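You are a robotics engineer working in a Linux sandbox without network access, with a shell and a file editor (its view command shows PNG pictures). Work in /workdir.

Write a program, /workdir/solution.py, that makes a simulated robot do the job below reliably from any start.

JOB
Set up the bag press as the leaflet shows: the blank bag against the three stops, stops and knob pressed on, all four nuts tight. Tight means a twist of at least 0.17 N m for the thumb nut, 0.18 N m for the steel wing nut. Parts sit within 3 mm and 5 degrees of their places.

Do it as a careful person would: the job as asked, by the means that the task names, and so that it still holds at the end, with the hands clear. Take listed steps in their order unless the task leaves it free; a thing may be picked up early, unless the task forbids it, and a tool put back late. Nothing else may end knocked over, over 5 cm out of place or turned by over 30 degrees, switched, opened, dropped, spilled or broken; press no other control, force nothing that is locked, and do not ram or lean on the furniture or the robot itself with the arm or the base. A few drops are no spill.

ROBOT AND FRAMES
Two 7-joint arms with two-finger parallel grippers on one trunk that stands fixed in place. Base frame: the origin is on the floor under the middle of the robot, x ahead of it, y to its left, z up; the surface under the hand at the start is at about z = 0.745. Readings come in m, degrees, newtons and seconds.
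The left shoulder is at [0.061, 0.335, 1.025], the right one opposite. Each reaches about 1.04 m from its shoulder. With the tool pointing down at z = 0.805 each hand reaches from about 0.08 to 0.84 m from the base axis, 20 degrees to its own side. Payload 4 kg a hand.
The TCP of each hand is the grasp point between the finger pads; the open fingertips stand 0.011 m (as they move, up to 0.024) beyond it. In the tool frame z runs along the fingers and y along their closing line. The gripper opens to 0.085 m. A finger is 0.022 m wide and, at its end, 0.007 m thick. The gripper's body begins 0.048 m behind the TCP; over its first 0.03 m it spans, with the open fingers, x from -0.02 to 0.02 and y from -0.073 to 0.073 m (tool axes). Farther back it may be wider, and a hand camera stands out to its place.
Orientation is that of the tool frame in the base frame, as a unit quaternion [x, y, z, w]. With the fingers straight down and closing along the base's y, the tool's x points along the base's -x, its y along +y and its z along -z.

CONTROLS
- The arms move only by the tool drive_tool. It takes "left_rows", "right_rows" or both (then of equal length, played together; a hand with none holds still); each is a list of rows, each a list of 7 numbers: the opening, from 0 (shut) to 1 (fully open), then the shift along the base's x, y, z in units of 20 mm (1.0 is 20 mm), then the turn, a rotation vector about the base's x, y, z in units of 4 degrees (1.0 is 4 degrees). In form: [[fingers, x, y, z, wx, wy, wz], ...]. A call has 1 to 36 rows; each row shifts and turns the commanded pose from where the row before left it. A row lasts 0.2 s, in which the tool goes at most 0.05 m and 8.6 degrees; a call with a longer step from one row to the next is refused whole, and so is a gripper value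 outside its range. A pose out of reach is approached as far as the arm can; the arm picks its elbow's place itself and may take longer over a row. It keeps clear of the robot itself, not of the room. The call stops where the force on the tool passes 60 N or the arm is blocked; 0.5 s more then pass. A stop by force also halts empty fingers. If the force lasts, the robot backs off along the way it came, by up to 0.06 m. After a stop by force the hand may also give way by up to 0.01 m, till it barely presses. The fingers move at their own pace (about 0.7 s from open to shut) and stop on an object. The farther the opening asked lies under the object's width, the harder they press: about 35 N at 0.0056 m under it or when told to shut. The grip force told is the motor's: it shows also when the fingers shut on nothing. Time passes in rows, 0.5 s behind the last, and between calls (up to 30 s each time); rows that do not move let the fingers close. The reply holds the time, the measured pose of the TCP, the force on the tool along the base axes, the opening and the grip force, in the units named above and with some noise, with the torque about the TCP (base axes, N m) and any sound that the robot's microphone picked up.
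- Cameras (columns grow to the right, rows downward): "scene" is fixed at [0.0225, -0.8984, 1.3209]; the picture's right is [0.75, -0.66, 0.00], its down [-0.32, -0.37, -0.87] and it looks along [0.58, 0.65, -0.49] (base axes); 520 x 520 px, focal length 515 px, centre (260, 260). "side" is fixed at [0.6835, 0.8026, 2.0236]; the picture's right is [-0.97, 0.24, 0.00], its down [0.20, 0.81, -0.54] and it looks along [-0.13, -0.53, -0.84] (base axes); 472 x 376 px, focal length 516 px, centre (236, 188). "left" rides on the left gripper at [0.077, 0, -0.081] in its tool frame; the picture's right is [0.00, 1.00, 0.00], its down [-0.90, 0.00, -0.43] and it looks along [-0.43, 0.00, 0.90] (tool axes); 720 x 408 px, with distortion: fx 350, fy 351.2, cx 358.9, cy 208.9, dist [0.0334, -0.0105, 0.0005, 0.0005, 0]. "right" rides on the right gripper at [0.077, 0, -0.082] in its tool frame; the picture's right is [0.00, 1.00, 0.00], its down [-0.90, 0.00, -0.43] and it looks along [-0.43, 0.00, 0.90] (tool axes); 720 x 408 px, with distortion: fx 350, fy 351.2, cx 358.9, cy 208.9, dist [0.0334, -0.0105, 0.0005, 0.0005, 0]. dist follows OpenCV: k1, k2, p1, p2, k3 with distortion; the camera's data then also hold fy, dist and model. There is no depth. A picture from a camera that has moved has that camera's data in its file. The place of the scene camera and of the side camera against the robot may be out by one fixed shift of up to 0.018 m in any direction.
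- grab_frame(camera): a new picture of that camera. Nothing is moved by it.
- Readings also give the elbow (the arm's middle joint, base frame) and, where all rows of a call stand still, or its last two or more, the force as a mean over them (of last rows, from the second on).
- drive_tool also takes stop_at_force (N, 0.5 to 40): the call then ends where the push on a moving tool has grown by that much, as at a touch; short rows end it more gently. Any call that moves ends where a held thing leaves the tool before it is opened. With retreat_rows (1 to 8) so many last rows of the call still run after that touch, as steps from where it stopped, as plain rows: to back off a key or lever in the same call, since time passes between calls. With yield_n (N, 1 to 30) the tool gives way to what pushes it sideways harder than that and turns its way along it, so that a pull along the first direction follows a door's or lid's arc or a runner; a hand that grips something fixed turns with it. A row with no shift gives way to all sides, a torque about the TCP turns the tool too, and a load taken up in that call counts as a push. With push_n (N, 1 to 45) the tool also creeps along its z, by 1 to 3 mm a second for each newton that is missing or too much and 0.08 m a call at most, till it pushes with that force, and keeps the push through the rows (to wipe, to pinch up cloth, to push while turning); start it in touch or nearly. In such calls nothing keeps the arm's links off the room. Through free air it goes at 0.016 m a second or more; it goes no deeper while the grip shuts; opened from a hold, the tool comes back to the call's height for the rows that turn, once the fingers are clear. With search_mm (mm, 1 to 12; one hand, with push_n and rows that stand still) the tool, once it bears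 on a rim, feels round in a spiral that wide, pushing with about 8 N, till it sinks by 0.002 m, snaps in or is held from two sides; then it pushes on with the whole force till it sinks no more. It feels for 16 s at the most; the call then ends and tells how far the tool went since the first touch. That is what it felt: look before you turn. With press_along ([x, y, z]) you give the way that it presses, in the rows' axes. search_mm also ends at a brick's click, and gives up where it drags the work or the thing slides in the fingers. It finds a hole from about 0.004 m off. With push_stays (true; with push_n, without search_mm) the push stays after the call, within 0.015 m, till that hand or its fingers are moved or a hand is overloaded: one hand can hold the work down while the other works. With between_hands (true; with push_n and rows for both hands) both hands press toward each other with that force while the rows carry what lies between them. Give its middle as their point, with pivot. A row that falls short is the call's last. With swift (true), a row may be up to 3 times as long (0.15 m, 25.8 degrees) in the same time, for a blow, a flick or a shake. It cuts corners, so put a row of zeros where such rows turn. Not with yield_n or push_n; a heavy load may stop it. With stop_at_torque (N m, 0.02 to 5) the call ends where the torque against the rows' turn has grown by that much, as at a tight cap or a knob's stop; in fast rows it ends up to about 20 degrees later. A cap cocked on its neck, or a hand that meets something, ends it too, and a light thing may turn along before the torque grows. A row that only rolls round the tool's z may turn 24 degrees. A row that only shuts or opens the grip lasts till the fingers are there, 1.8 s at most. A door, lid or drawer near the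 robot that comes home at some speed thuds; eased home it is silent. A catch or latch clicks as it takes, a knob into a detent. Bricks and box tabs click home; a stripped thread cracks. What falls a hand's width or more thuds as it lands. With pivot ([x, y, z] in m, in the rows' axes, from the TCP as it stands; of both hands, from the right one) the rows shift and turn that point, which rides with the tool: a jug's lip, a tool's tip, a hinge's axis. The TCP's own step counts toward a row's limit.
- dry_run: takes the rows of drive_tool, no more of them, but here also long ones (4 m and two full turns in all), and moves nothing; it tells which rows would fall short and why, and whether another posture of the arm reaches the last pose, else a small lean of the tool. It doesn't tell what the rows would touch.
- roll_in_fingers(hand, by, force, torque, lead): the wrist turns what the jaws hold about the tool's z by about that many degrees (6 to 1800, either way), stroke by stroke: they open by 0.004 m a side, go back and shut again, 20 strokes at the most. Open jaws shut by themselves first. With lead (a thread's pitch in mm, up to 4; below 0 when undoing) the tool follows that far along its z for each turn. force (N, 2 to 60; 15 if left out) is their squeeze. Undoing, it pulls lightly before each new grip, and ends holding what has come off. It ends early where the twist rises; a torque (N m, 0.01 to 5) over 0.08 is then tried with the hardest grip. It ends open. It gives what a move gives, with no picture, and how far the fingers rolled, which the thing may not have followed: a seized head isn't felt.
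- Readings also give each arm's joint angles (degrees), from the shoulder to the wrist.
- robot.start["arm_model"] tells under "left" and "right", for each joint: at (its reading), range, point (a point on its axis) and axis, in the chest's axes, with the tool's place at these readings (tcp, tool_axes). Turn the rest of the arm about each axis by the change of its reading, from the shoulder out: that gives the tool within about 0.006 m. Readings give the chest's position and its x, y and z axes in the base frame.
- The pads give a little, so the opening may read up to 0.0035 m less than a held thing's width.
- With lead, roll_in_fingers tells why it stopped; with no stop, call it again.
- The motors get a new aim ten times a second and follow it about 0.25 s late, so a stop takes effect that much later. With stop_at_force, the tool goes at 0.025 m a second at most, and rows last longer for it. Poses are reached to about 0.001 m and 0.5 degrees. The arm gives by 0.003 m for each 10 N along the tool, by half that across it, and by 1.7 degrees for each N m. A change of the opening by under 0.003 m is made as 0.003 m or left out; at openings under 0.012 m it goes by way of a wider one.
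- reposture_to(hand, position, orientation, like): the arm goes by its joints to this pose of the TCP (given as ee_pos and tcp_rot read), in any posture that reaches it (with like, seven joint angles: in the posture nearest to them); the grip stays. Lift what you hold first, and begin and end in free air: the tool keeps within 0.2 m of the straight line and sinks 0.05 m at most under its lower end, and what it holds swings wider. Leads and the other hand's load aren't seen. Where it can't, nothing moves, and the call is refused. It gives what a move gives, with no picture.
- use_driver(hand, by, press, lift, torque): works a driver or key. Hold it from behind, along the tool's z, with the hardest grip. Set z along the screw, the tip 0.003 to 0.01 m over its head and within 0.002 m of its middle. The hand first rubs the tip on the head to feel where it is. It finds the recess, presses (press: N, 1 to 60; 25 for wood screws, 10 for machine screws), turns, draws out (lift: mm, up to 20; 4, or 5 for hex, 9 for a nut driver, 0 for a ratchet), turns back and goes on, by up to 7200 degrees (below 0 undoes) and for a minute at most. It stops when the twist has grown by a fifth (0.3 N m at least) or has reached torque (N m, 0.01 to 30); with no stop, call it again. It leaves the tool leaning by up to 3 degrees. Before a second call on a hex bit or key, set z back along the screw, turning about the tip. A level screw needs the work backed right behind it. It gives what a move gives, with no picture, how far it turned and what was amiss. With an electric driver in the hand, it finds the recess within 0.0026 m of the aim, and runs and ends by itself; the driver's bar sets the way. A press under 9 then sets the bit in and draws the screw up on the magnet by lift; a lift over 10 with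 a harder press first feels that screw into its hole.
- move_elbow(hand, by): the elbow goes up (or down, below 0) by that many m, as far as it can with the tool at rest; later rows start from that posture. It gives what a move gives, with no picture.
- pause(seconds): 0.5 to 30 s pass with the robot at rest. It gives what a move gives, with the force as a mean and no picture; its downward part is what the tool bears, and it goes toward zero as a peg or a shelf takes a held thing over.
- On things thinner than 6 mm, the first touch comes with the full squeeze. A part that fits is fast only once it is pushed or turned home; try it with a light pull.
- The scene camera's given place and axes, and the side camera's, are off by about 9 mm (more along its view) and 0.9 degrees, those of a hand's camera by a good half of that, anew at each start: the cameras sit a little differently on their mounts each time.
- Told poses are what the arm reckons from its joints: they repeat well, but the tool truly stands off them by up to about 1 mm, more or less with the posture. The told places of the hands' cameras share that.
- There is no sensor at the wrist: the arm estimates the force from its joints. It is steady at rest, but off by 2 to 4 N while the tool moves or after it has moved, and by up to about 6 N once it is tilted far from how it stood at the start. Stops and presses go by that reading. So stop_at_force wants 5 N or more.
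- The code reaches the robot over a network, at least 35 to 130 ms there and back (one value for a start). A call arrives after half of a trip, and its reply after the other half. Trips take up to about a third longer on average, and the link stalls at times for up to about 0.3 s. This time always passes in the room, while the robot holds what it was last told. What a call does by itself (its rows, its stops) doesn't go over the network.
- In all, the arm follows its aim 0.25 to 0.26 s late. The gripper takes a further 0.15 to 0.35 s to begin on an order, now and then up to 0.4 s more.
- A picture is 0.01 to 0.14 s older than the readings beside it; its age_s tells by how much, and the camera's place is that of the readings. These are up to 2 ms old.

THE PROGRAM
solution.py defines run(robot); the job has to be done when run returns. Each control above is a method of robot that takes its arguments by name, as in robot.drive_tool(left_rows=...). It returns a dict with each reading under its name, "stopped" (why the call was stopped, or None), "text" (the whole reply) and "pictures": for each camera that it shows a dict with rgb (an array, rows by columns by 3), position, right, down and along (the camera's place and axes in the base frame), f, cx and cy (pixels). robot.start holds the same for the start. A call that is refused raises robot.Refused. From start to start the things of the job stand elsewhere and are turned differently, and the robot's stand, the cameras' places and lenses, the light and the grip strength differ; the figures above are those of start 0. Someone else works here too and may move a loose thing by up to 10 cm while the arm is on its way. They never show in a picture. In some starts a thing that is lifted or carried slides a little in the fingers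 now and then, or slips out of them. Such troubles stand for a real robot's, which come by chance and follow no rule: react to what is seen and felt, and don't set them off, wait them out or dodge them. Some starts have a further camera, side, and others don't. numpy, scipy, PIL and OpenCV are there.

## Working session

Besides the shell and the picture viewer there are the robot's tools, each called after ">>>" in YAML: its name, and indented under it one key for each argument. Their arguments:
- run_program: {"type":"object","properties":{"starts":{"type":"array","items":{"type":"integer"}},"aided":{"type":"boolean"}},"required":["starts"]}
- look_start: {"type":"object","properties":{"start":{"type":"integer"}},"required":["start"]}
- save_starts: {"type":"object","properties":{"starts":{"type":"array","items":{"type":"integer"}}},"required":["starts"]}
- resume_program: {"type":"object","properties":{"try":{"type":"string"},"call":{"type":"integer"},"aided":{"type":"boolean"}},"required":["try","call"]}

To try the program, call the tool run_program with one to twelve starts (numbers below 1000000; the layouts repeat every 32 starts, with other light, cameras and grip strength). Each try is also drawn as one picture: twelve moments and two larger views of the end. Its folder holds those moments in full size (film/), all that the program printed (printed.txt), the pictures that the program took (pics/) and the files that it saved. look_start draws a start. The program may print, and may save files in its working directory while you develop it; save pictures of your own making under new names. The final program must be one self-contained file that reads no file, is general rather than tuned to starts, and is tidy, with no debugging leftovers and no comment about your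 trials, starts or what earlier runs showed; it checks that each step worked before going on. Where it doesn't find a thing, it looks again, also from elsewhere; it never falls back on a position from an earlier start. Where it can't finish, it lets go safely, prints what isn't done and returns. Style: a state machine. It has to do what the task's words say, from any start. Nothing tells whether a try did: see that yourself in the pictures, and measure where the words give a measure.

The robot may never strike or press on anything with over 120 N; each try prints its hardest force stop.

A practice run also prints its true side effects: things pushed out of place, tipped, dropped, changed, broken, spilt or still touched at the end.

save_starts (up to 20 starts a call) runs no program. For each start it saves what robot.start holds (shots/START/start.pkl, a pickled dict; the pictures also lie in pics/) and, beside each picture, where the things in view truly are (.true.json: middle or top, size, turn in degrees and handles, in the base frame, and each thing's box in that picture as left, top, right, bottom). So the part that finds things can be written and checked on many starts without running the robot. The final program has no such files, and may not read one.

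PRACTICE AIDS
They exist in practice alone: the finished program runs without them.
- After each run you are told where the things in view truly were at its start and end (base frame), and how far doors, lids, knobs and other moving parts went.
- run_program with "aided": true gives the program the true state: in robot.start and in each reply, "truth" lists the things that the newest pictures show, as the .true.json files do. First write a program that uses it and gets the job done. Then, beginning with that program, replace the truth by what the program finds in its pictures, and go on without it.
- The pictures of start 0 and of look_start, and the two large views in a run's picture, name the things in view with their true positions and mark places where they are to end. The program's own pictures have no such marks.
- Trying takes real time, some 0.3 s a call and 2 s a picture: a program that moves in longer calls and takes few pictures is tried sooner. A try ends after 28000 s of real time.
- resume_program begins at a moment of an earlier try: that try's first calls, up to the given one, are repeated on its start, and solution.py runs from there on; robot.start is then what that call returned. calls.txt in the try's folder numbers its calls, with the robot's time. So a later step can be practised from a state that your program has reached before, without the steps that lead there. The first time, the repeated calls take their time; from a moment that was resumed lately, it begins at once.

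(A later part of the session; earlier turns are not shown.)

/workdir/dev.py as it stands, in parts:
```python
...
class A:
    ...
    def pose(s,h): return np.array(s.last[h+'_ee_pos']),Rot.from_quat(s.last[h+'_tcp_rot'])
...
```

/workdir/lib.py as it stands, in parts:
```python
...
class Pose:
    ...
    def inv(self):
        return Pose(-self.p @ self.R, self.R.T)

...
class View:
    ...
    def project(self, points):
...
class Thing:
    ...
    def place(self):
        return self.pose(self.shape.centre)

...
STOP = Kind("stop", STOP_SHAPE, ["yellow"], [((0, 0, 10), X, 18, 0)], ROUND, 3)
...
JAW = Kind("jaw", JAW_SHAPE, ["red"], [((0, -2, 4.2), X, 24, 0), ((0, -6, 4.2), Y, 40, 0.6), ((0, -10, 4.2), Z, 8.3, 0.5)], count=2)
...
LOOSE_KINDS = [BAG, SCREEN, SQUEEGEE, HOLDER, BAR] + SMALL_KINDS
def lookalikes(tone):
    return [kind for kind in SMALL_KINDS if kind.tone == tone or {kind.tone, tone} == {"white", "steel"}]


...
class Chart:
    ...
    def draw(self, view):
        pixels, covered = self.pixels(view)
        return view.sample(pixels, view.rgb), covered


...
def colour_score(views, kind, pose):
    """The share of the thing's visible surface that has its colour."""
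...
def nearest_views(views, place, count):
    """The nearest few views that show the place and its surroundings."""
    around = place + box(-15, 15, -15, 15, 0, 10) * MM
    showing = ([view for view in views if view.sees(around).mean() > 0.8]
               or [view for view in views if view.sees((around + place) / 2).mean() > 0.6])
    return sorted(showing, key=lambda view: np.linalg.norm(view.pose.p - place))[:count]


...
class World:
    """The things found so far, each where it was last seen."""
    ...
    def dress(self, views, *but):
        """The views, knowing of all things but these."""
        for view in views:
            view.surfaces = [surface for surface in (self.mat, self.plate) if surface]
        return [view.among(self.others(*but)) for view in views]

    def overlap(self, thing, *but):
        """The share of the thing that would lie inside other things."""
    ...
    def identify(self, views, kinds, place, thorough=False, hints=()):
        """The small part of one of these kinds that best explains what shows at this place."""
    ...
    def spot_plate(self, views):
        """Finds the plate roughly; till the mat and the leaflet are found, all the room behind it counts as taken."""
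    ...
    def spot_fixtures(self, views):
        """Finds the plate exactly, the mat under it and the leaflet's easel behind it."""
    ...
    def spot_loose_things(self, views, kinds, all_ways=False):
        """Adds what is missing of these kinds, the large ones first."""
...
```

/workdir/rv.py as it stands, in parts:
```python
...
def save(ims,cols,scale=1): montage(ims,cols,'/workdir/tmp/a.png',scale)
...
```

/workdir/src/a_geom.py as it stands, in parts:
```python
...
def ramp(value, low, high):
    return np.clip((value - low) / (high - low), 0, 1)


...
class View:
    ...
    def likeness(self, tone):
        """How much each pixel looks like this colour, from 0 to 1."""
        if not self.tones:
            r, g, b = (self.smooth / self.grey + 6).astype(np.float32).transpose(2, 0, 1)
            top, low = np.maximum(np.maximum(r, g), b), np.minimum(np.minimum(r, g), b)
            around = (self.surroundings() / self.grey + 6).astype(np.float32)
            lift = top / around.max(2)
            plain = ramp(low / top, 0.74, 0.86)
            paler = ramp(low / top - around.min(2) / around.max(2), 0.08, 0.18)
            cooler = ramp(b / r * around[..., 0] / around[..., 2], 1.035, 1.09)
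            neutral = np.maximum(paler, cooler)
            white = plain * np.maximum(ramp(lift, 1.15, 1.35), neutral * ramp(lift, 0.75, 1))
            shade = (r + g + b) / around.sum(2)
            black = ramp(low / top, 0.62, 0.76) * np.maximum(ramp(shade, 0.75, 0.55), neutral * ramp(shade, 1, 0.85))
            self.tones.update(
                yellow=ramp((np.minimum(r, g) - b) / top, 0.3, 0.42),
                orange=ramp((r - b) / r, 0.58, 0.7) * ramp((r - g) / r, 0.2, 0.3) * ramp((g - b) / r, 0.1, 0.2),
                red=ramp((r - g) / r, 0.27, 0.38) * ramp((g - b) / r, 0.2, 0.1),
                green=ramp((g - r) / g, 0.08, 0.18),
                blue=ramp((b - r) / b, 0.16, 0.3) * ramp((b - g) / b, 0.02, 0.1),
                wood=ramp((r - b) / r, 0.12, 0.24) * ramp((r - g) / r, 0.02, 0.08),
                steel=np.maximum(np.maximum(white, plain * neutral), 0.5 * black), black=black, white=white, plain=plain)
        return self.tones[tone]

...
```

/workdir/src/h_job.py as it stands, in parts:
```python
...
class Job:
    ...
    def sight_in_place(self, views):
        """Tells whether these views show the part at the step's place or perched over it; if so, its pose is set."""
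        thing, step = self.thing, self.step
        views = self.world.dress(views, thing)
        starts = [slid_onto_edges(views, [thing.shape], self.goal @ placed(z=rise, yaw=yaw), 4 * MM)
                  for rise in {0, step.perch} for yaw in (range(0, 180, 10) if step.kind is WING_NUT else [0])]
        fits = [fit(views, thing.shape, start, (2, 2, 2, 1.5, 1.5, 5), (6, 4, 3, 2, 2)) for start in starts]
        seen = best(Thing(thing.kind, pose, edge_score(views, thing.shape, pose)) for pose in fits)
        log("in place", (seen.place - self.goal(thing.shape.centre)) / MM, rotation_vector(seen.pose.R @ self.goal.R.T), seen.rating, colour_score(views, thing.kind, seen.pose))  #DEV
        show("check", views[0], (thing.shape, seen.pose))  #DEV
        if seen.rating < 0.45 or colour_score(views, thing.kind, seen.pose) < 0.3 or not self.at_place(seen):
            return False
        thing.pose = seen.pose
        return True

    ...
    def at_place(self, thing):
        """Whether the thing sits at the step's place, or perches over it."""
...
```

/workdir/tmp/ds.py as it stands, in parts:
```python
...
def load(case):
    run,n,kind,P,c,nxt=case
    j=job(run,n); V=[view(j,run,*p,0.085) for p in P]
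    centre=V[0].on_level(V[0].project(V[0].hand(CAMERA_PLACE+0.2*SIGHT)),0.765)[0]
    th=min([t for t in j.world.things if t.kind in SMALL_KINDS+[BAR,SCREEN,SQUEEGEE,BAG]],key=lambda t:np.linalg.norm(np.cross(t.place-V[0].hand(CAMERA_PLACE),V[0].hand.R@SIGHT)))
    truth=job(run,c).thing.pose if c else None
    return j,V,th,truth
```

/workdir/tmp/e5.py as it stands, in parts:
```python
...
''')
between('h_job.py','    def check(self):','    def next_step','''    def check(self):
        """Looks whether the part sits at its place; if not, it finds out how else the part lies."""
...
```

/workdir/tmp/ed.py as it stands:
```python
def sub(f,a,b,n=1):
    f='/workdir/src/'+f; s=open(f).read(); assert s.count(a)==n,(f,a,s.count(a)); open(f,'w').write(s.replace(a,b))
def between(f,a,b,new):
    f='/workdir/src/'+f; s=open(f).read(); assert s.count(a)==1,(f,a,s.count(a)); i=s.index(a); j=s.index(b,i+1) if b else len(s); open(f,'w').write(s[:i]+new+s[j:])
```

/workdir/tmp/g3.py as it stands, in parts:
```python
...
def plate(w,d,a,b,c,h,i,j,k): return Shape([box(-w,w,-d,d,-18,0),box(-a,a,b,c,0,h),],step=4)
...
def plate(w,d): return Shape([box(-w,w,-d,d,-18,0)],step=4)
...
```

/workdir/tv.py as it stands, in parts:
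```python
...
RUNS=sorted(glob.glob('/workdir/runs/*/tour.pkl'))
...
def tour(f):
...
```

```bash
cd /workdir; cat rv.py; cat exp/devwrap.py; cat tmp/r7.py; cat tmp/w1.py; cat tmp/ed.py; cat build.py; cat lg.py; cat tr.sh
```

```text
"""reload a dev run: job at a checkpoint, views at calls"""
import sys,os,glob,json,pickle,re
import lib; from lib import *
from dev import montage
_KINDS={k.name:k for k in list(vars(lib).values()) if isinstance(k,Kind)}
_CLS={c.__name__:c for c in (Pose,Thing,World,Arm,Step,Transfer)}
def _unpack(o,memo):
    if isinstance(o,tuple) and o and isinstance(o[0],str) and o[0]=='@kind': return _KINDS[o[1]]
    if isinstance(o,dict) and '@cls' in o:
        if id(o) not in memo:
            x=memo[id(o)]=object.__new__(_CLS[o['@cls']]); vars(x).update({k:_unpack(v,memo) for k,v in o.items() if k!='@cls'})
            if isinstance(x,Thing): x.shape=x.kind.shape
        return memo[id(o)]
    if isinstance(o,(list,tuple)): return type(o)(_unpack(v,memo) for v in o)
    return o
def R(run): return run if '/' in run else '/workdir/runs/'+run
def job(run,call):
    name,d=pickle.load(open(f'{R(run)}/ck_{call:04d}.pkl','rb')); memo={}
    j=object.__new__(Job); vars(j).update({k:_unpack(v,memo) for k,v in d.items()}); j.name=name
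    for a in j.arms: a.easy_spot=0.75*a.shoulder+0.45*X
    vars(j).setdefault('obstacle',None)
    for t in memo.values():
        if isinstance(t,Thing) and 'base' not in vars(t): t.base=j.world.plate if t.seated or t.kind is PINS else None
    return j
def cks(run): return [int(f[-8:-4]) for f in sorted(glob.glob(R(run)+'/ck_*.pkl'))]
import functools
@functools.cache
def _map(run):
    calls=[int(l.split()[0]) for l in open(R(run)+'/calls.txt') if 'grab_frame' in l]
    fs=sorted(glob.glob(R(run)+'/pics/*.png'),key=lambda f:int(os.path.basename(f).split('_')[0]))
    fs=[f for f in fs if not os.path.basename(f).startswith('000_')]
    return dict(zip(calls[len(calls)-len(fs):],fs))
def pics(run,lo=0,hi=10**6):
    return [(n,f[:-4].split('_')[-1]) for n,f in _map(run).items() if lo<n<=hi and f[:-4].split('_')[-1] in('left','right')]
def picture(run,n,cam):
    f=_map(run)[n][:-4]; p=json.load(open(f+'.json')); p['rgb']=cv2.imread(f+'.png')[:,:,::-1].copy(); return p
def view(j,run,n,cam,opening=None):
    a=[a for a in j.arms if a.side==cam][0]; return a.view(picture(run,n,cam),opening)
def states(run):
    out=[]
    for l in open(R(run)+'/log.txt'):
        m=re.match(r'(\w+) (.*?) ?#(\d+) t(\d+) v(\d+)',l)
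        if m: out.append((m[1],m[2],int(m[3])))
    return out
def draw(view,pairs,s=400,pad=12,gain=1.0,dots=True):
    uv=view.project(pairs[0][1](pairs[0][0].corners)); lo=np.maximum(uv.min(0)-pad,0).astype(int); hi=np.minimum(uv.max(0)+pad,view.size).astype(int)
    if (hi<=lo+2).any(): return np.zeros((10,10,3),np.uint8)
    if s>20: s=s/max(hi-lo)
    im=cv2.resize(cv2.convertScaleAbs(view.rgb[lo[1]:hi[1],lo[0]:hi[0],::-1],alpha=gain),None,fx=s,fy=s,interpolation=cv2.INTER_CUBIC)
    for (sh,po),c in zip(pairs*dots,[(255,0,255),(0,255,255),(0,0,255)]*9):
        for p in shown_edges(view,sh,po)[2]: cv2.circle(im,tuple(np.round(((p-lo+0.5)*s-0.5)*8).astype(int)),8,c,-1,cv2.LINE_AA,3)
    return im
def save(ims,cols,scale=1): montage(ims,cols,'/workdir/tmp/a.png',scale)
np.set_printoptions(precision=2,suppress=True,linewidth=200)
def tune(build,th,insts,passes=3,fixed=(),rng=(1.2,0.6,0.3)):
    """insts: (views,pose,slack,axes)"""
    th=dict(th)
    for it in range(passes):
        sh=build(**th)
        insts=[(V,fit(V,sh,p,sl,(6,4,3,2,2) if it==0 else (3,2,2),ax),sl,ax) for V,p,sl,ax in insts]
        for k in th:
            if k in fixed: continue
            ds=np.linspace(-1,1,7)*rng[min(it,len(rng)-1)]; sc=[]
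            for d in ds:
                s=build(**{**th,k:th[k]+d}); sc.append(sum(edge_score(V,s,p) for V,p,_,_ in insts))
            th[k]=round(th[k]+ds[np.argmax(sc)],2)
        print({k:float(v) for k,v in th.items()},round(max(sc)/len(insts),3))
    return build(**th),insts
def instances(runs,kindname,which=('carry','inspect','check')):
    out=[]
    for run in runs:
        S=states(run); C=cks(run)
        for i,(st,kind,n) in enumerate(S[:-1]):
            if kind!=kindname or st not in which or n>3000: continue
            if st=='carry':
                j=job(run,n); v=view(j,run,*pics(run,n)[0]); out.append(([v],v.hand@j.thing.in_hand,(1.5,.3,1.5,.3,1,.3),v.hand.R))
            elif st=='check':
                j=job(run,n); V=[view(j,run,*p,0.085) for p in pics(run,n,S[i+1][2])]
                if V: out.append((j.world.dress(V,j.thing),j.thing.pose,(3,3,2,.5,.5,3),np.eye(3)))
            elif S[i+1][0]=='plan':
                c=[x for x in S[i:i+4] if x[0]=='carry']
                if c:
                    j=job(run,c[0][2]); V=[view(j,run,*p,0.085) for p in pics(run,n,S[i+1][2])]
                    out.append((j.world.dress(V,j.thing),j.thing.pose,(3,3,2,.5,.5,3),np.eye(3)))
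    return out
import pickle,os,sys,json,time,io,traceback
_log=open('log.txt','w'); _S={'n':0,'t':0.0,'pic':0,'t0':time.time()}
def _f(x):
    if isinstance(x,np.ndarray): return '['+' '.join(_f(float(v)) for v in x.ravel())+']'
    if isinstance(x,(float,np.floating)): return f'{x:.1f}' if abs(x)>=2 else f'{x:.3f}'.rstrip('0').rstrip('.') or '0'
    if isinstance(x,(tuple,list)): return '('+' '.join(_f(v) for v in x)+')'
    return str(x).replace('\n',' / ').replace('; the commanded pose is now the measured one','').replace('it sank and bears again, or is held from two sides','sank')
def log(*a): _log.write('   '+' '.join(_f(x) for x in a)+'\n'); _log.flush()
def log_miss(arm):
    if distance(arm.aim,arm.pose)>3.5*MM:
        t=arm.reply['text']; log('MISS',(arm.pose.p-arm.aim.p)/MM,rotation_vector(arm.pose.R@arm.aim.R.T),arm.force,t[t.index('chest axes'):].partition('\n')[2][:300])
def log_world(w):
    for t in w.things: log('  ',t.kind.name,w.plate.pose.inv(t.place)/MM,t.pose.yaw,t.pose.tilt,t.rating)
    log('plate',w.plate.pose.p,w.plate.pose.yaw,'hunches',[(r,k[0].tone,w.plate.pose.inv(p)[:2]/MM) for r,k,p in w.hunches])
def log_transfer(t):
    a,b=t.start@t.take,t.goal@t.hold
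    log('transfer',t.arm.side,'final' if t.final else 'ROUGH' if t.rough else 'STAGE',t.cost,'w',t.width/MM,'pick',a.p,*yaw_and_lean(a.R),'put',b.p,*yaw_and_lean(b.R))
def show(tag,view,*pairs):
    uv=view.project(pairs[0][1](pairs[0][0].corners)); lo=np.maximum(uv.min(0)-40,0).astype(int); hi=np.minimum(uv.max(0)+40,view.size).astype(int)
    if (hi<=lo+2).any(): lo,hi=np.zeros(2,int),view.size
    s=400/max(hi-lo); im=cv2.resize(np.ascontiguousarray(view.rgb[lo[1]:hi[1],lo[0]:hi[0],::-1]),None,fx=s,fy=s,interpolation=cv2.INTER_CUBIC)
    for sh,po in pairs:
        for p in shown_edges(view,sh,po)[2]: cv2.circle(im,tuple(np.round(((p-lo+0.5)*s-0.5)*8).astype(int)),8,(255,0,255),-1,cv2.LINE_AA,3)
    _S['pic']+=1; cv2.imwrite(f"v{_S['pic']:03d}_{tag}.jpg",im); log('pic',_S['pic'])if 0 else None
def snap(tag,arm):
    for cam in ('scene',arm.side):
        _S['pic']+=1; cv2.imwrite(f"v{_S['pic']:03d}_{tag}_{cam}.jpg",arm.robot.grab_frame(camera=cam)['pictures'][cam]['rgb'][:,:,::-1])
class _Counting:
    def __init__(s,r): s._r=r; s.start=r.start; s.Refused=r.Refused
    def __getattr__(s,name):
        def call(**kw):
            try: reply=getattr(s._r,name)(**kw)
            except s.Refused as e: log('REFUSED',name,str(e)[:300]); raise
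            _S['n']+=1; _S['t']=reply.get('t',_S['t']); text=reply.get('text') or ''
            if name in('move_elbow','reposture_to'): log(name,kw.get('by'))
            if not reply.get('stopped') and ('measured one' in text or 'push_n' in kw): log('TEXT',[l for l in text.split('\n') if not l.startswith(('left','right','chest','t:'))])
            if 'heard' in text: log('HEARD',text[text.index('heard'):].split('\n')[0])
            if reply.get('stopped') and not ({'stop_at_force','push_n','stop_at_torque'}&set(kw) and 'limit' not in reply['stopped'] and 'left' not in reply['stopped'][30:]): log('STOPPED',reply['stopped'][:250])
            return reply
        return call
_KINDS={k.name:k for k in list(globals().values()) if isinstance(k,Kind)}
_CLS={c.__name__:c for c in (Pose,Thing,World,Arm,Step,Transfer)}
def _pack(o,memo):
    if isinstance(o,Kind): return ('@kind',o.name)
    if isinstance(o,(Shape,_Counting)): return None
    if type(o).__name__ in _CLS:
        if id(o) not in memo: memo[id(o)]={'@cls':type(o).__name__}; memo[id(o)].update({k:_pack(v,memo) for k,v in vars(o).items() if k not in('reply','pins')})
        return memo[id(o)]
    if isinstance(o,(list,tuple)): return type(o)(_pack(v,memo) for v in o)
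    return o
def _unpack(o,memo):
    if isinstance(o,tuple) and o and isinstance(o[0],str) and o[0]=='@kind': return _KINDS[o[1]]
    if isinstance(o,dict) and '@cls' in o:
        if id(o) not in memo:
            x=memo[id(o)]=object.__new__(_CLS[o['@cls']]); vars(x).update({k:_unpack(v,memo) for k,v in o.items() if k!='@cls'})
            if isinstance(x,Thing): x.shape=x.kind.shape
        return memo[id(o)]
    if isinstance(o,(list,tuple)): return type(o)(_unpack(v,memo) for v in o)
    return o
def _wrap(name,f):
    def state(self):
        if name in('choose','fasten','carry','seat','check','align_bag'):
            memo={}; pickle.dump((name,{k:_pack(v,memo) for k,v in vars(self).items()}),open(f"ck_{_S['n']:04d}.pkl",'wb'))
        _log.write(f"{name} {self.steps[0].kind.name if self.steps else ''} #{_S['n']} t{_S['t']:.0f} v{_S['pic']+1} {self.arm.side if self.arm else ''}\n"); _log.flush()
        if name=='choose' and len(self.steps)<=CONF.get('until',-1): return None
        if time.time()-_S['t0']>CONF.get('real',3600): log('OUT OF TIME'); return None
        try: return f(self)
        except Trouble as e:
            log('TROUBLE',e); _S['troubles']=_S.get('troubles',0)+1
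            if _S['troubles']>=CONF.get('troubles',99): return None
            raise
    return state
for _n in 'find_plate survey choose follow_hunch search inspect plan sight_bar grasp carry set_down seat lay_bag fasten press screw_thumb_nut screw_wing_nut align_bag check track_plate recover give_up finish'.split():
    setattr(Job,_n,_wrap(_n,getattr(Job,_n)))
CONF=json.load(open('/workdir/tmp/conf.json')); HOOK=None
def run(robot):
    r=_Counting(robot); t0=time.time()
    if robot.start['t']>1 and CONF.get('resume'):
        found=[]
        for ck in CONF['resume']:
            name,d=pickle.load(open(ck,'rb'))
            found.append((sum(np.linalg.norm(a['pose']['p']-np.array(robot.start[a['side']+'_ee_pos'])) for a in d['arms']) if 'left_ee_pos' in robot.start else 0,ck,name,d))
        _,ck,name,d=min(found,key=lambda f:f[0]); memo={}
        job=object.__new__(Job); vars(job).update({k:_unpack(v,memo) for k,v in d.items()}); job.robot=r; _S['n']=int(ck[-8:-4]); log('resumed',ck)
        for a in job.arms: a.robot=r; a.reply=robot.start
        if 'left_ee_pos' not in robot.start:
            rep=r.pause(seconds=.5)
            for a in job.arms: a.read(rep)
        fresh=leaflet_steps(); fresh=fresh[len(fresh)-len(job.steps):]
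        job.steps=fresh if not CONF.get('keep_steps') else job.steps
        first=getattr(job,CONF.get('state') or name)
    else: job=Job(r); first=job.find_plate
    if CONF.get('only'): job.steps=[s for s in job.steps if s.kind.name in CONF['only']]
    try:
        if HOOK: first=HOOK(job) or first
        if first!='end': job.run(first)
    except Exception: log(traceback.format_exc()); raise
    finally: print('left',len(job.steps),'t',round(_S['t']),'real',round(time.time()-t0),'calls',_S['n'])
from rv import *
import collections
D=collections.defaultdict(list)
for run in sorted(glob.glob('/workdir/runs/030_*')+glob.glob('/workdir/runs/027_*')):
    S=states(run); C=cks(run)
    for i,(st,kind,n) in enumerate(S[:-1]):
        if st=='check' and n in C:
            j=job(run,n); V=[view(j,run,*p,0.085) for p in pics(run,n,S[i+1][2])]
            if len(V)<2: continue
            ok=j.sight_in_place(V); W=j.world.dress(V,j.thing); t=j.thing
            if not ok or S[i+1][0]=='recover': print(run[-12:],n,kind,'now',ok,'was',S[i+1][0]!='recover')
            if ok: D[kind].append((edge_score(W,t.shape,t.pose),colour_score(W,t.kind,t.pose)))
for k,v in D.items(): print(k,len(v),np.min(v,0),np.median(v,0))
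from tv import *
import time,sys
for run in RUNS:
    if len(sys.argv)>1 and not any('start'+a+'/' in run for a in sys.argv[1:]): continue
    n,V,T,P=tour(run); A=V['left']+V['right']; t=time.time()
    w=World(); w.spot_plate(V['left'][:2]+V['right'][:2]); ok=w.spot_fixtures(A)
    w.spot_loose_things(A,LOOSE_KINDS)
    pickle.dump([(x.kind.name,x.pose.p,x.pose.R,x.rating) for x in [w.plate,w.mat]+w.things],open(f'tmp/world_{n}.pkl','wb'))
    NAMES={'screen rest':REST,'hinge block':BLOCK,'hinge keeper':KEEPER,'clamp jaw':JAW,'register stop':STOP,'thumb nut':THUMB_NUT,'flat paper bag':BAG,'small printing screen':SCREEN,'hinge bar':BAR,'small squeegee':SQUEEGEE}
    out=[]
    for q in T:
        k=NAMES.get(q['name'])
        if not k: continue
        m=min(w.all(k),key=lambda x:np.linalg.norm(x.place-q['centre']),default=None)
        if m is None: out.append('NO '+k.name); continue
        e=np.linalg.norm(m.place-q['centre'])*1e3; dy=wrap(m.pose.yaw-q['yaw'],360/len(k.same)) if len(k.same)<3 else 0
        if e>4.5 or abs(dy)>4 or m.rating<.75: out.append(f'{k.name} e{e:.0f} dy{dy:.0f} r{m.rating:.2f} t{m.pose.tilt:.0f}/{q["tilt"]}')
    print(n,round(time.time()-t),ok,len(w.all(*SMALL_KINDS)),len(w.all(HOLDER)),out,[(round(float(r),2),k[0].tone,np.round(P.inv(p)[:2]*1e3).astype(int).tolist()) for r,k,p in sorted(w.hunches,key=lambda h:-h[0])[:3]],flush=True)
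def sub(f,a,b,n=1):
    f='/workdir/src/'+f; s=open(f).read(); assert s.count(a)==n,(f,a,s.count(a)); open(f,'w').write(s.replace(a,b))
def between(f,a,b,new):
    f='/workdir/src/'+f; s=open(f).read(); assert s.count(a)==1,(f,a,s.count(a)); i=s.index(a); j=s.index(b,i+1) if b else len(s); open(f,'w').write(s[:i]+new+s[j:])
"""build.py            -> lib.py and final solution.py (no #DEV lines)
   build.py dev [extra.py] -> solution.py with logging and checkpoints"""
import glob,sys
s=''.join(open(f).read() for f in sorted(glob.glob('/workdir/src/*.py')))
clean=''.join(l for l in s.splitlines(True) if not l.rstrip().endswith('#DEV'))
open('/workdir/lib.py','w').write(clean)
if len(sys.argv)>1:
    s+='\n\n'+open('/workdir/exp/devwrap.py').read()
    for f in sys.argv[2:]: s+='\n\n'+open(f).read()
    open('/workdir/solution.py','w').write(s)
else: open('/workdir/solution.py','w').write(clean)
import re,sys,glob
# lg.py RUNGLOB [from-regex [nlines]]
f=glob.glob(f'/workdir/runs/{sys.argv[1]}*/log.txt')[0]; L=open(f).read().split('\n')
if len(sys.argv)>2:
    i=next(i for i,l in enumerate(L) if re.search(sys.argv[2],l)); L=L[i:i+int(sys.argv[3]) if len(sys.argv)>3 else None]
def short(m):
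    v=float(m[0]); return m[0]
for l in L:
    if 'move_elbow' in l or l.startswith(('choose','fasten')): continue
    l=re.sub(r'-0(?=[ \])])','0',l)
    if not re.match(r'\s+(transfer|inspect|hunch|plate \[0)',l): l=re.sub(r'(\d\.\d\d)\d+',r'\1',l)
    print(l.strip()[:200] if l.startswith(' ') else '>'+l)
#!/bin/bash
# tr.sh RUNNO : troubles and last state of each start
for d in /workdir/runs/$1_*; do echo "== $(basename $d) $(tail -1 $d/printed.txt | cut -c1-100)"; awk '/^[a-z_]+ /{s=$0} /TROUBLE|Traceback|Error|REFUSED|STOPPED|OUT OF|HEARD.*(crack|thud)/{print "  " s " ->" substr($0,3,170)} END{print "  last: " s}' $d/log.txt; done
```

View /workdir/start0/pics/000_scene.png

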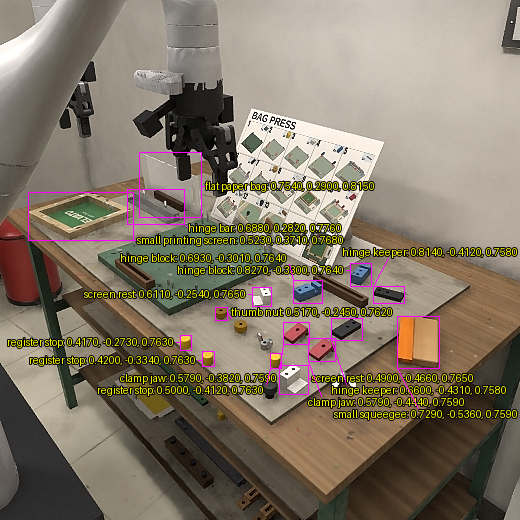

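```bash
cd /workdir; cat > tmp/e1.py <<'E'
from ed import *
sub('h_job.py','if seen.rating < 0.45 or colour_score(views, thing.kind, seen.pose) < 0.3 or not self.at_place(seen):','if seen.rating < 0.5 or not self.at_place(seen):')
E
(cd tmp; python3 e1.py); python3 build.py; time ./py tmp/r7.py
```

```text
027_start113 121 stop now False was False
030_start142 200 screen now False was False
030_start142 226 screen now False was False
030_start142 547 wing nut now False was False
030_start149 206 jaw now False was False
030_start149 249 jaw now False was False
030_start149 271 jaw now False was False
030_start149 318 jaw now False was True
stop 14 [0.67 0.93] [0.79 0.95]
rest 21 [0.7  0.66] [0.8  0.71]
hinge block 18 [0.68 0.97] [0.76 0.98]
hinge bar 8 [0.66 0.67] [0.81 0.83]
keeper 2 [0.77 0.17] [0.78 0.27]
thumb nut 2 [0.79 0.92] [0.82 0.92]
screen 7 [0.72 0.32] [0.76 0.36]
jaw 11 [0.67 0.86] [0.8 0.9]
wing nut 6 [0.64 0.56] [0.74 0.65]
knob 2 [0.68 0.27] [0.69 0.29]
squeegee 2 [0.59 0.84] [0.6  0.84]
real	1m2.407s
user	1m0.255s
sys	0m1.683s
```

```bash
cd /workdir; time ./py tmp/w1.py 2>&1 | tail -40
```

```text
64 46 True 16 1 [] []
68 51 True 16 1 ['rest e256 dy175 r0.88 t124/0', 'bag e7 dy0 r0.86 t91/93', 'squeegee e2 dy0 r0.70 t1/0'] [(0.56, 'white', [463, 372]), (0.56, 'white', [130, -189]), (0.47, 'white', [309, -211])]
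74 59 True 15 1 [] [(0.41, 'white', [167, 95]), (0.38, 'white', [459, -7]), (0.32, 'white', [459, 368])]
79 46 True 16 1 ['screen e1 dy0 r0.72 t0/0'] []
85 42 True 16 1 [] []
87 43 True 16 1 ['bag e5 dy0 r0.89 t93/93'] []
94 43 True 16 1 [] []
95 43 True 5 1 ['NO rest', 'NO rest', 'hinge block e120 dy24 r1.17 t0/0', 'NO jaw', 'NO jaw', 'NO squeegee', 'NO stop', 'NO stop', 'NO stop'] [(0.65, 'blue', [332, 61]), (0.64, 'yellow', [238, -181]), (0.43, 'yellow', [484, -49])]
real	6m14.110s
user	6m17.954s
sys	0m5.408s
```

```bash
cd /workdir; cat tv.py; cat > tmp/w2.py <<'E'
from tv import *
from rv import draw,save
import sys
run=[r for r in RUNS if 'start95/' in r][0]
n,V,T,P=tour(run); A=V['left']+V['right']
ims=[cv2.resize(v.rgb[:,:,::-1],None,fx=.75,fy=.75) for v in V['right']]
for v,im in zip(V['right'],ims):
    for q in T:
        u=v.project(np.array(q['centre']))*.75
        cv2.circle(im,(int(u[0]),int(u[1])),2,(255,0,255),-1)
save(ims[:6],2)
E
./py tmp/w2.py
```

```text
"""tour data"""
import pickle,os,glob,json,numpy as np
from lib import *
class Rb: pass
RUNS=sorted(glob.glob('/workdir/runs/*/tour.pkl'))
def truth(layout):
    T=[]
    for f in glob.glob(f'/workdir/shots/{layout}/pics/*.true.json'):
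        t=json.load(open(f)); t=t['things'] if isinstance(t,dict) else t
        T+=[a for a in t if not any(a['name']==b['name'] and np.allclose(a['centre'],b['centre'],atol=.003) for b in T)]
    return T
def tour(f):
    d=pickle.load(open(f,'rb')); rb=Rb(); rb.start=d['start']; n=int(f.split('start')[-1].split('/')[0])
    g=f.replace('tour.pkl','mounts.pkl'); M=pickle.load(open(g,'rb')) if os.path.exists(g) else {}
    T=truth(n%32); bag=[t for t in T if 'paper bag' in t['name']][0]; P=placed(bag['centre'][0]-.159,bag['centre'][1]-.32,.772,-90)
    V={}
    for h in ('left','right'):
        a=Arm(rb,h); pics=d['pics'][h]
        if h not in M:
            ok=calibrate(a,pics[2:]); M[h]=(a.mount.p,a.mount.R); pickle.dump(M,open(g,'wb'))
            if not ok: print('calib poor',f,h)
        a.mount=Pose(*M[h]); V[h]=[a.view(p) for p in pics]
        mat=P@placed(.0004,.0972,-.018)
        spots=mat(np.c_[np.random.default_rng(0).uniform(-1,1,(500,2))*(.46,.28),np.zeros(500)])
        spots=spots[(np.abs(P.inv(spots)[:,0])>.26)]
        cols=np.vstack([v.sample(v.project(spots[v.sees(spots)])[None])[0] for v in V[h] if v.sees(spots).any()])
        for v in V[h]: v.grey=np.median(cols/cols.mean(1,keepdims=True),0)
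    return n,V,T,P
```

View /workdir/tmp/a.png

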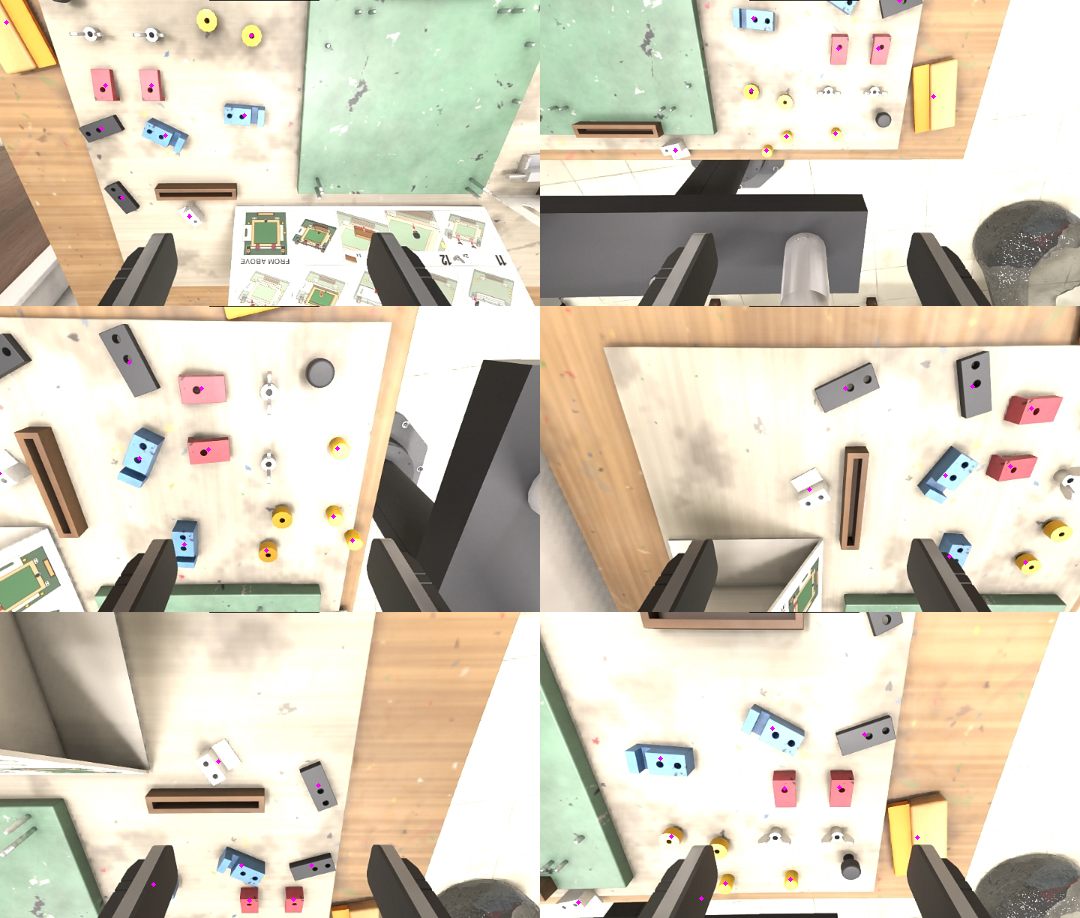

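```bash
cd /workdir; cat > tmp/w3.py <<'E'
from tv import *
import lib,sys
np.set_printoptions(precision=2,suppress=True,linewidth=200)
run=[r for r in RUNS if f'start{sys.argv[1]}/' in r][0]
n,V,T,P=tour(run); A=V['left']+V['right']
print(A[-1].grey)
w=World(); w.spot_plate(V['left'][:2]+V['right'][:2]); ok=w.spot_fixtures(A)
print(w.plate.pose.p,P.p,w.mat.pose.p,w.things[1].pose.p)
old=World.identify
def ident(self,views,kinds,place,*a):
    t=old(self,views,kinds,place,*a)
    q=min(T,key=lambda q:np.linalg.norm(np.array(q['centre'])[:2]-place[:2]))
    print(kinds[0].tone,P.inv(place)[:2]*1e3,t and (t.kind.name,round(t.rating,2),round(self.overlap(t),2)),'| true',q['name'],round(np.linalg.norm(np.array(q['centre'])[:2]-place[:2])*1e3))
    return t
World.identify=ident
w.spot_loose_things(A,LOOSE_KINDS)
for t in w.things: print(t.kind.name,P.inv(t.place)*1e3,round(t.rating,2))
E
./py tmp/w3.py 95
```

```text
[1.03 1.01 0.94]
[ 0.49 -0.03  0.77] [ 0.49 -0.03  0.77] [ 0.59 -0.03  0.75] [ 0.68 -0.07  0.75]
black [447.74  50.08] ('keeper', np.float64(1.37), np.float64(0.0)) | true hinge keeper 12
blue [332.24  60.58] ('hinge block', np.float64(0.65), np.float64(0.0)) | true hinge block 13
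black [443.24 152.08] ('keeper', np.float64(1.32), np.float64(0.0)) | true hinge keeper 16
blue [210.74  23.08] ('hinge block', np.float64(1.17), np.float64(0.0)) | true hinge block 17
black [ 429.74 -120.92] ('knob', np.float64(1.09), np.float64(0.0)) | true register stop 81
yellow [213.74 -78.92] ('thumb nut', np.float64(1.25), np.float64(0.0)) | true thumb nut 2
yellow [483.74 -48.92] ('thumb nut', np.float64(0.48), np.float64(0.0)) | true small squeegee 52
yellow [ 237.74 -180.92] ('stop', np.float64(0.74), np.float64(0.0)) | true register stop 5
red [350.24  -9.92] ('jaw', np.float64(0.22), np.float64(0.0)) | true clamp jaw 6
white [461.24 368.08] ('rest', np.float64(0.55), np.float64(0.0)) | true hinge keeper 204
white [  74.24 -191.42] ('rest', np.float64(0.45), np.float64(0.0)) | true screen rest 9
yellow [267.74 -93.92] ('stop', np.float64(0.53), np.float64(0.0)) | true thumb nut 55
yellow [ 272.24 -152.42] ('stop', np.float64(0.62), np.float64(0.0)) | true register stop 5
red [413.24  -6.92] ('jaw', np.float64(0.13), np.float64(0.04)) | true clamp jaw 9
yellow [ 356.24 -146.42] ('thumb nut', np.float64(0.17), np.float64(0.0)) | true register stop 5
white [-467.26  177.58] ('wing nut', np.float64(0.39), np.float64(0.01)) | true flat paper bag 148
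yellow [ 501.74 -141.92] ('thumb nut', np.float64(0.54), np.float64(0.0)) | true small squeegee 54
plate's pins [-5.92 17.74 20.1 ] 0.0
leaflet's easel [ 40.07 282.7  111.84] 0.0
bag's stand [-318.89  159.07   -7.5 ] 0.0
bag [-319.15  156.62   43.28] 0.86
screen [-353.12  -63.11   -4.47] 0.81
holder [310.41 151.02  -9.49] 1.25
hinge bar [-304.8    98.87    4.11] 0.99
keeper [436.27  44.82 -13.9 ] 1.37
keeper [435.39 164.84 -14.09] 1.32
hinge block [228.82  22.    -7.37] 1.17
knob [ 430.09 -122.9    -4.84] 1.09
thumb nut [215.48 -79.19 -10.47] 1.25
```

```bash
cd /workdir; cat > tmp/w4.py <<'E'
from tv import *
from rv import draw,save
import lib,sys
np.set_printoptions(precision=2,suppress=True,linewidth=200)
run=[r for r in RUNS if f'start95/' in r][0]
print(pickle.load(open(run.replace('tour','mounts'),'rb')))
n,V,T,P=tour(run); A=V['left']+V['right']
w=World(); w.spot_plate(V['left'][:2]+V['right'][:2]); ok=w.spot_fixtures(A)
ims=[]
for q in T:
    if q['name'] in('clamp jaw','register stop'):
        k=JAW if 'jaw' in q['name'] else STOP
        print(q)
        place=np.r_[q['centre'][:2],.762]
        vs=nearest_views(w.dress(A),place,3)
        t=w.identify(w.dress(A),lookalikes(k.tone),place)
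        print(t.rating,t.place,t.pose.tilt)
        ims+=[draw(v,[(t.shape,t.pose)],200,pad=25) for v in vs]
save(ims,6)
E
./py tmp/w4.py
```

```text
{'left': (array([-0.  , -0.  ,  0.01]), array([[ 1., -0., -0.],
       [ 0.,  1.,  0.],
       [ 0., -0.,  1.]])), 'right': (array([-0.  , -0.01,  0.  ]), array([[ 1.  , -0.  ,  0.01],
       [ 0.  ,  1.  ,  0.  ],
       [-0.01, -0.  ,  1.  ]]))}
{'name': 'clamp jaw', 'centre': [0.479, -0.382, 0.759], 'size': [0.024, 0.04, 0.017], 'yaw': -90.0, 'tilt': 13, 'foot_top_z': [0.746, 0.772], 'box': [356, 227, 373, 244]}
0.22683504665152393 [ 0.48 -0.37  0.77] 90.11044185284318
{'name': 'clamp jaw', 'centre': [0.479, -0.444, 0.759], 'size': [0.024, 0.04, 0.017], 'yaw': -90.0, 'tilt': 13, 'foot_top_z': [0.746, 0.772], 'box': [375, 241, 392, 259]}
0.40972685912779055 [ 0.48 -0.44  0.77] 90.4167713686269
{'name': 'register stop', 'centre': [0.312, -0.263, 0.763], 'size': [0.018, 0.018, 0.018], 'yaw': -78.0, 'tilt': 0, 'foot_top_z': [0.754, 0.772], 'box': [289, 252, 297, 259]}
0.9387422681122554 [ 0.31 -0.26  0.76] 0.11122106044527702
{'name': 'register stop', 'centre': [0.339, -0.299, 0.763], 'size': [0.018, 0.018, 0.018], 'yaw': -179.0, 'tilt': 0, 'foot_top_z': [0.754, 0.772], 'box': [306, 253, 313, 260]}
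0.6488201997213359 [ 0.34 -0.3   0.76] 90.66964555045978
{'name': 'register stop', 'centre': [0.344, -0.385, 0.763], 'size': [0.018, 0.018, 0.018], 'yaw': 82.0, 'tilt': 0, 'foot_top_z': [0.754, 0.772], 'box': [333, 272, 341, 279]}
0.6083793275662333 [ 0.34 -0.39  0.76] 89.09713980546613
```

View /workdir/tmp/a.png

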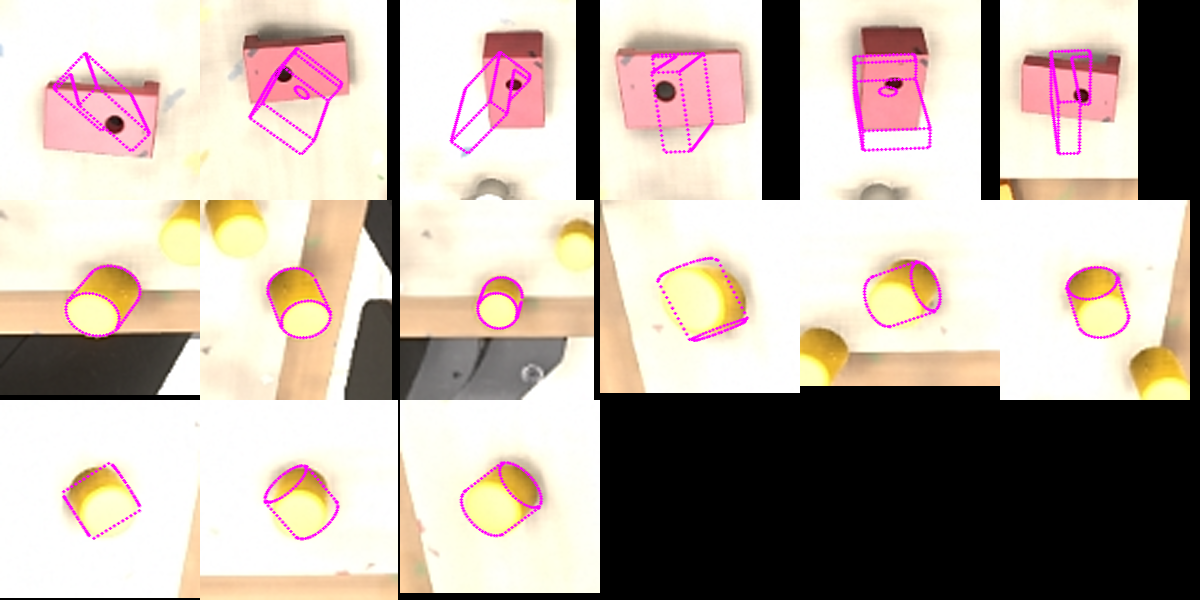

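```bash
cd /workdir; cat > tmp/x1.py <<'E'
import glob,cv2,numpy as np,os
out={}
for f in glob.glob('shots/*/pics/000_right.png')+glob.glob('runs/*/pics/000_right.png')+glob.glob('shots/*/pics/000_left.png')+glob.glob('runs/*/pics/000_left.png'):
    s=f.split('/')[1].split('start')[-1]; im=cv2.imread(f)
    out[(s,f[-9:-4])]=(np.percentile(im.mean(2),70),(im.max(2)>=250).mean())
L=sorted(out.items(),key=lambda kv:-kv[1][0])
print(len(L)); print([(k,int(v[0]),round(float(v[1]),2)) for k,v in L[:16]]); print([(k,int(v[0])) for k,v in L[-8:]]); print(np.percentile([v[0] for k,v in L],[10,25,50,75,90]))
E
./py tmp/x1.py; cat tmp/reg1.py; cat tmp/ds.py
```

```text
136
[(('2', '_left'), 248, 0.49), (('95', 'right'), 234, 0.36), (('10', 'right'), 189, 0.05), (('12', '_left'), 186, 0.07), (('1', '_left'), 186, 0.05), (('128', 'right'), 182, 0.04), (('79', 'right'), 177, 0.01), (('6', 'right'), 176, 0.05), (('24', '_left'), 176, 0.01), (('128', '_left'), 173, 0.01), (('16', 'right'), 173, 0.01), (('1', 'right'), 171, 0.03), (('39', 'right'), 170, 0.03), (('16', '_left'), 170, 0.0), (('22', '_left'), 167, 0.01), (('7', 'right'), 166, 0.02)]
[(('68', 'right'), 121), (('32', 'right'), 119), (('85', '_left'), 113), (('94', 'right'), 112), (('42', '_left'), 112), (('133', 'right'), 105), (('59', '_left'), 104), (('133', '_left'), 96)]
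[127.83333333 138.33333333 148.5        159.66666667 168.83333333]
import sys,time; sys.path.insert(0,'/workdir/tmp')
from ds import *
C=cases(); rng=np.random.default_rng(0); last=None; bad=0; n=0; t0=time.time()
kinds=sys.argv[1].split(',')
for c in C:
    if c[2] not in kinds: continue
    j,V,th,truth=load(c)
    if th.kind not in SMALL_KINDS: continue
    key=(c[0],tuple(np.round(th.place,2)))
    if key==last: continue
    last=key
    w=j.world.without(th); place=(truth(th.shape.centre) if truth else th.place)+np.r_[rng.normal(size=2)*.004,0]
    t=w.identify(w.dress(V),lookalikes(th.kind.tone),place,True)
    n+=1
    if t is None: print(c[0][-12:],c[1],'none'); continue
    w.settle(t,V[0].pose.p)
    err=truth and (np.linalg.norm(t.place-truth(th.shape.centre))/MM,min(np.linalg.norm(rotation_vector((t.pose@s).R@truth.R.T)) for s in th.kind.same))
    if not truth or t.rating<0.95 or err[0]>2 or err[1]>9 or t.kind is not th.kind:
        print(c[0][-12:],c[1],c[5],th.kind.name,'->',t.kind.name,round(t.rating,2),round(t.pose.tilt),err and np.round(err,1))
print(n,time.time()-t0)
"""dataset of close looks: (run,call,kind,pose or None,place)"""
from rv import *
def cases():
    out=[]
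    for run in sorted(glob.glob('/workdir/runs/0[2-9][0-9]_*')):
        if not os.path.exists(run+'/log.txt') or int(run.split('/')[-1][:3])<27 or 'resumed' in open(run+'/log.txt').read(2000): continue
        S=states(run); C=cks(run)
        for i,(st,kind,n) in enumerate(S[:-1]):
            if st=='inspect' and n in C:
                P=pics(run,n,S[i+1][2])
                if len(P)!=2: continue
                c=[x for x in S[i+1:i+5] if x[0]=='carry']
                out.append((run,n,kind,P,c[0][2] if c and S[i+1][0]=='plan' and c[0][2] in C else None,S[i+1][0]))
    return out
def load(case):
    run,n,kind,P,c,nxt=case
    j=job(run,n); V=[view(j,run,*p,0.085) for p in P]
    centre=V[0].on_level(V[0].project(V[0].hand(CAMERA_PLACE+0.2*SIGHT)),0.765)[0]
    th=min([t for t in j.world.things if t.kind in SMALL_KINDS+[BAR,SCREEN,SQUEEGEE,BAG]],key=lambda t:np.linalg.norm(np.cross(t.place-V[0].hand(CAMERA_PLACE),V[0].hand.R@SIGHT)))
    truth=job(run,c).thing.pose if c else None
    return j,V,th,truth
```

```bash
cd /workdir; cat > tmp/e1.py <<'E'
from ed import *
between('a_geom.py','''            self.tones.update(''','''                steel=np.maximum(''','''            rg, gb, rb = np.array([r - g, g - b, r - b]) / top * (1 + 0.7 * ramp(top, 220, 255))
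            self.tones.update(
                yellow=ramp(np.minimum(rb, gb), 0.3, 0.42),
                orange=ramp(rb, 0.58, 0.7) * ramp(rg, 0.2, 0.3) * ramp(gb, 0.1, 0.2),
                red=ramp(rg, 0.27, 0.38) * ramp(gb, 0.2, 0.1),
                green=ramp(-rg, 0.08, 0.18),
                blue=ramp(-rb, 0.16, 0.3) * ramp(-gb, 0.02, 0.1),
                wood=ramp(rb, 0.12, 0.24) * ramp(rg, 0.02, 0.08),
''')
sub('a_geom.py','''"""How much each pixel looks like this colour, from 0 to 1."""''','''"""How much each pixel looks like this colour, from 0 to 1; near full brightness all colours pale."""''')
E
(cd tmp; python3 e1.py); python3 build.py; ./py tmp/w3.py 95
```

```text
[1.03 1.01 0.94]
[ 0.49 -0.03  0.77] [ 0.49 -0.03  0.77] [ 0.59 -0.03  0.75] [ 0.68 -0.07  0.75]
blue [240.74  21.58] ('hinge block', np.float64(1.28), np.float64(0.0)) | true hinge block 13
black [447.74  50.08] ('keeper', np.float64(1.37), np.float64(0.0)) | true hinge keeper 12
blue [332.24  59.08] ('hinge block', np.float64(1.3), np.float64(0.0)) | true hinge block 13
red [351.74 -12.92] ('jaw', np.float64(1.28), np.float64(0.0)) | true clamp jaw 3
yellow [215.24 -78.92] ('thumb nut', np.float64(1.34), np.float64(0.0)) | true thumb nut 1
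black [443.24 152.08] ('keeper', np.float64(1.32), np.float64(0.0)) | true hinge keeper 16
red [414.74 -12.92] ('jaw', np.float64(1.29), np.float64(0.0)) | true clamp jaw 3
yellow [483.74 -48.92] ('thumb nut', np.float64(0.58), np.float64(0.0)) | true small squeegee 52
black [ 429.74 -120.92] ('knob', np.float64(1.09), np.float64(0.0)) | true register stop 81
yellow [ 234.74 -182.42] ('stop', np.float64(1.05), np.float64(0.0)) | true register stop 2
yellow [ 356.24 -149.42] ('stop', np.float64(0.68), np.float64(0.0)) | true register stop 2
yellow [ 270.74 -155.42] ('stop', np.float64(0.97), np.float64(0.0)) | true register stop 2
yellow [267.74 -95.42] ('stop', np.float64(0.53), np.float64(0.0)) | true thumb nut 56
white [461.24 368.08] ('rest', np.float64(0.55), np.float64(0.0)) | true hinge keeper 204
white [  74.24 -191.42] ('rest', np.float64(0.45), np.float64(0.0)) | true screen rest 9
white [-467.26  177.58] ('wing nut', np.float64(0.39), np.float64(0.01)) | true flat paper bag 148
yellow [ 503.24 -143.42] ('thumb nut', np.float64(0.54), np.float64(0.0)) | true small squeegee 55
white [318.74 186.58] ('wing nut', np.float64(0.46), np.float64(0.0)) | true screen rest 16
white [-137.26  144.58] ('wing nut', np.float64(0.23), np.float64(0.0)) | true hinge bar 173
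white [-141.76 -147.92] ('wing nut', np.float64(0.32), np.float64(0.46)) | true screen rest 218
white [-158.26 -212.42] ('rest', np.float64(0.54), np.float64(0.0)) | true screen rest 233
white [ 237.74 -210.92] ('rest', np.float64(0.6), np.float64(0.0)) | true register stop 28
plate's pins [-5.92 17.74 20.1 ] 0.0
leaflet's easel [ 40.07 282.7  111.84] 0.0
bag's stand [-318.89  159.07   -7.5 ] 0.0
bag [-319.15  156.62   43.28] 0.86
screen [-353.12  -63.11   -4.47] 0.81
holder [310.41 151.02  -9.49] 1.25
hinge bar [-304.8    98.87    4.11] 0.99
hinge block [228.82  22.    -7.37] 1.28
keeper [436.27  44.82 -13.9 ] 1.37
hinge block [344.53  52.71  -7.65] 1.3
jaw [352.43 -16.72 -12.72] 1.28
thumb nut [215.48 -79.18 -10.47] 1.34
keeper [435.39 164.84 -14.09] 1.32
jaw [414.17 -16.83 -12.81] 1.29
knob [ 430.09 -122.9    -4.84] 1.09
stop [ 233.79 -183.8    -9.52] 1.05
stop [ 269.76 -156.76   -9.42] 0.97
```

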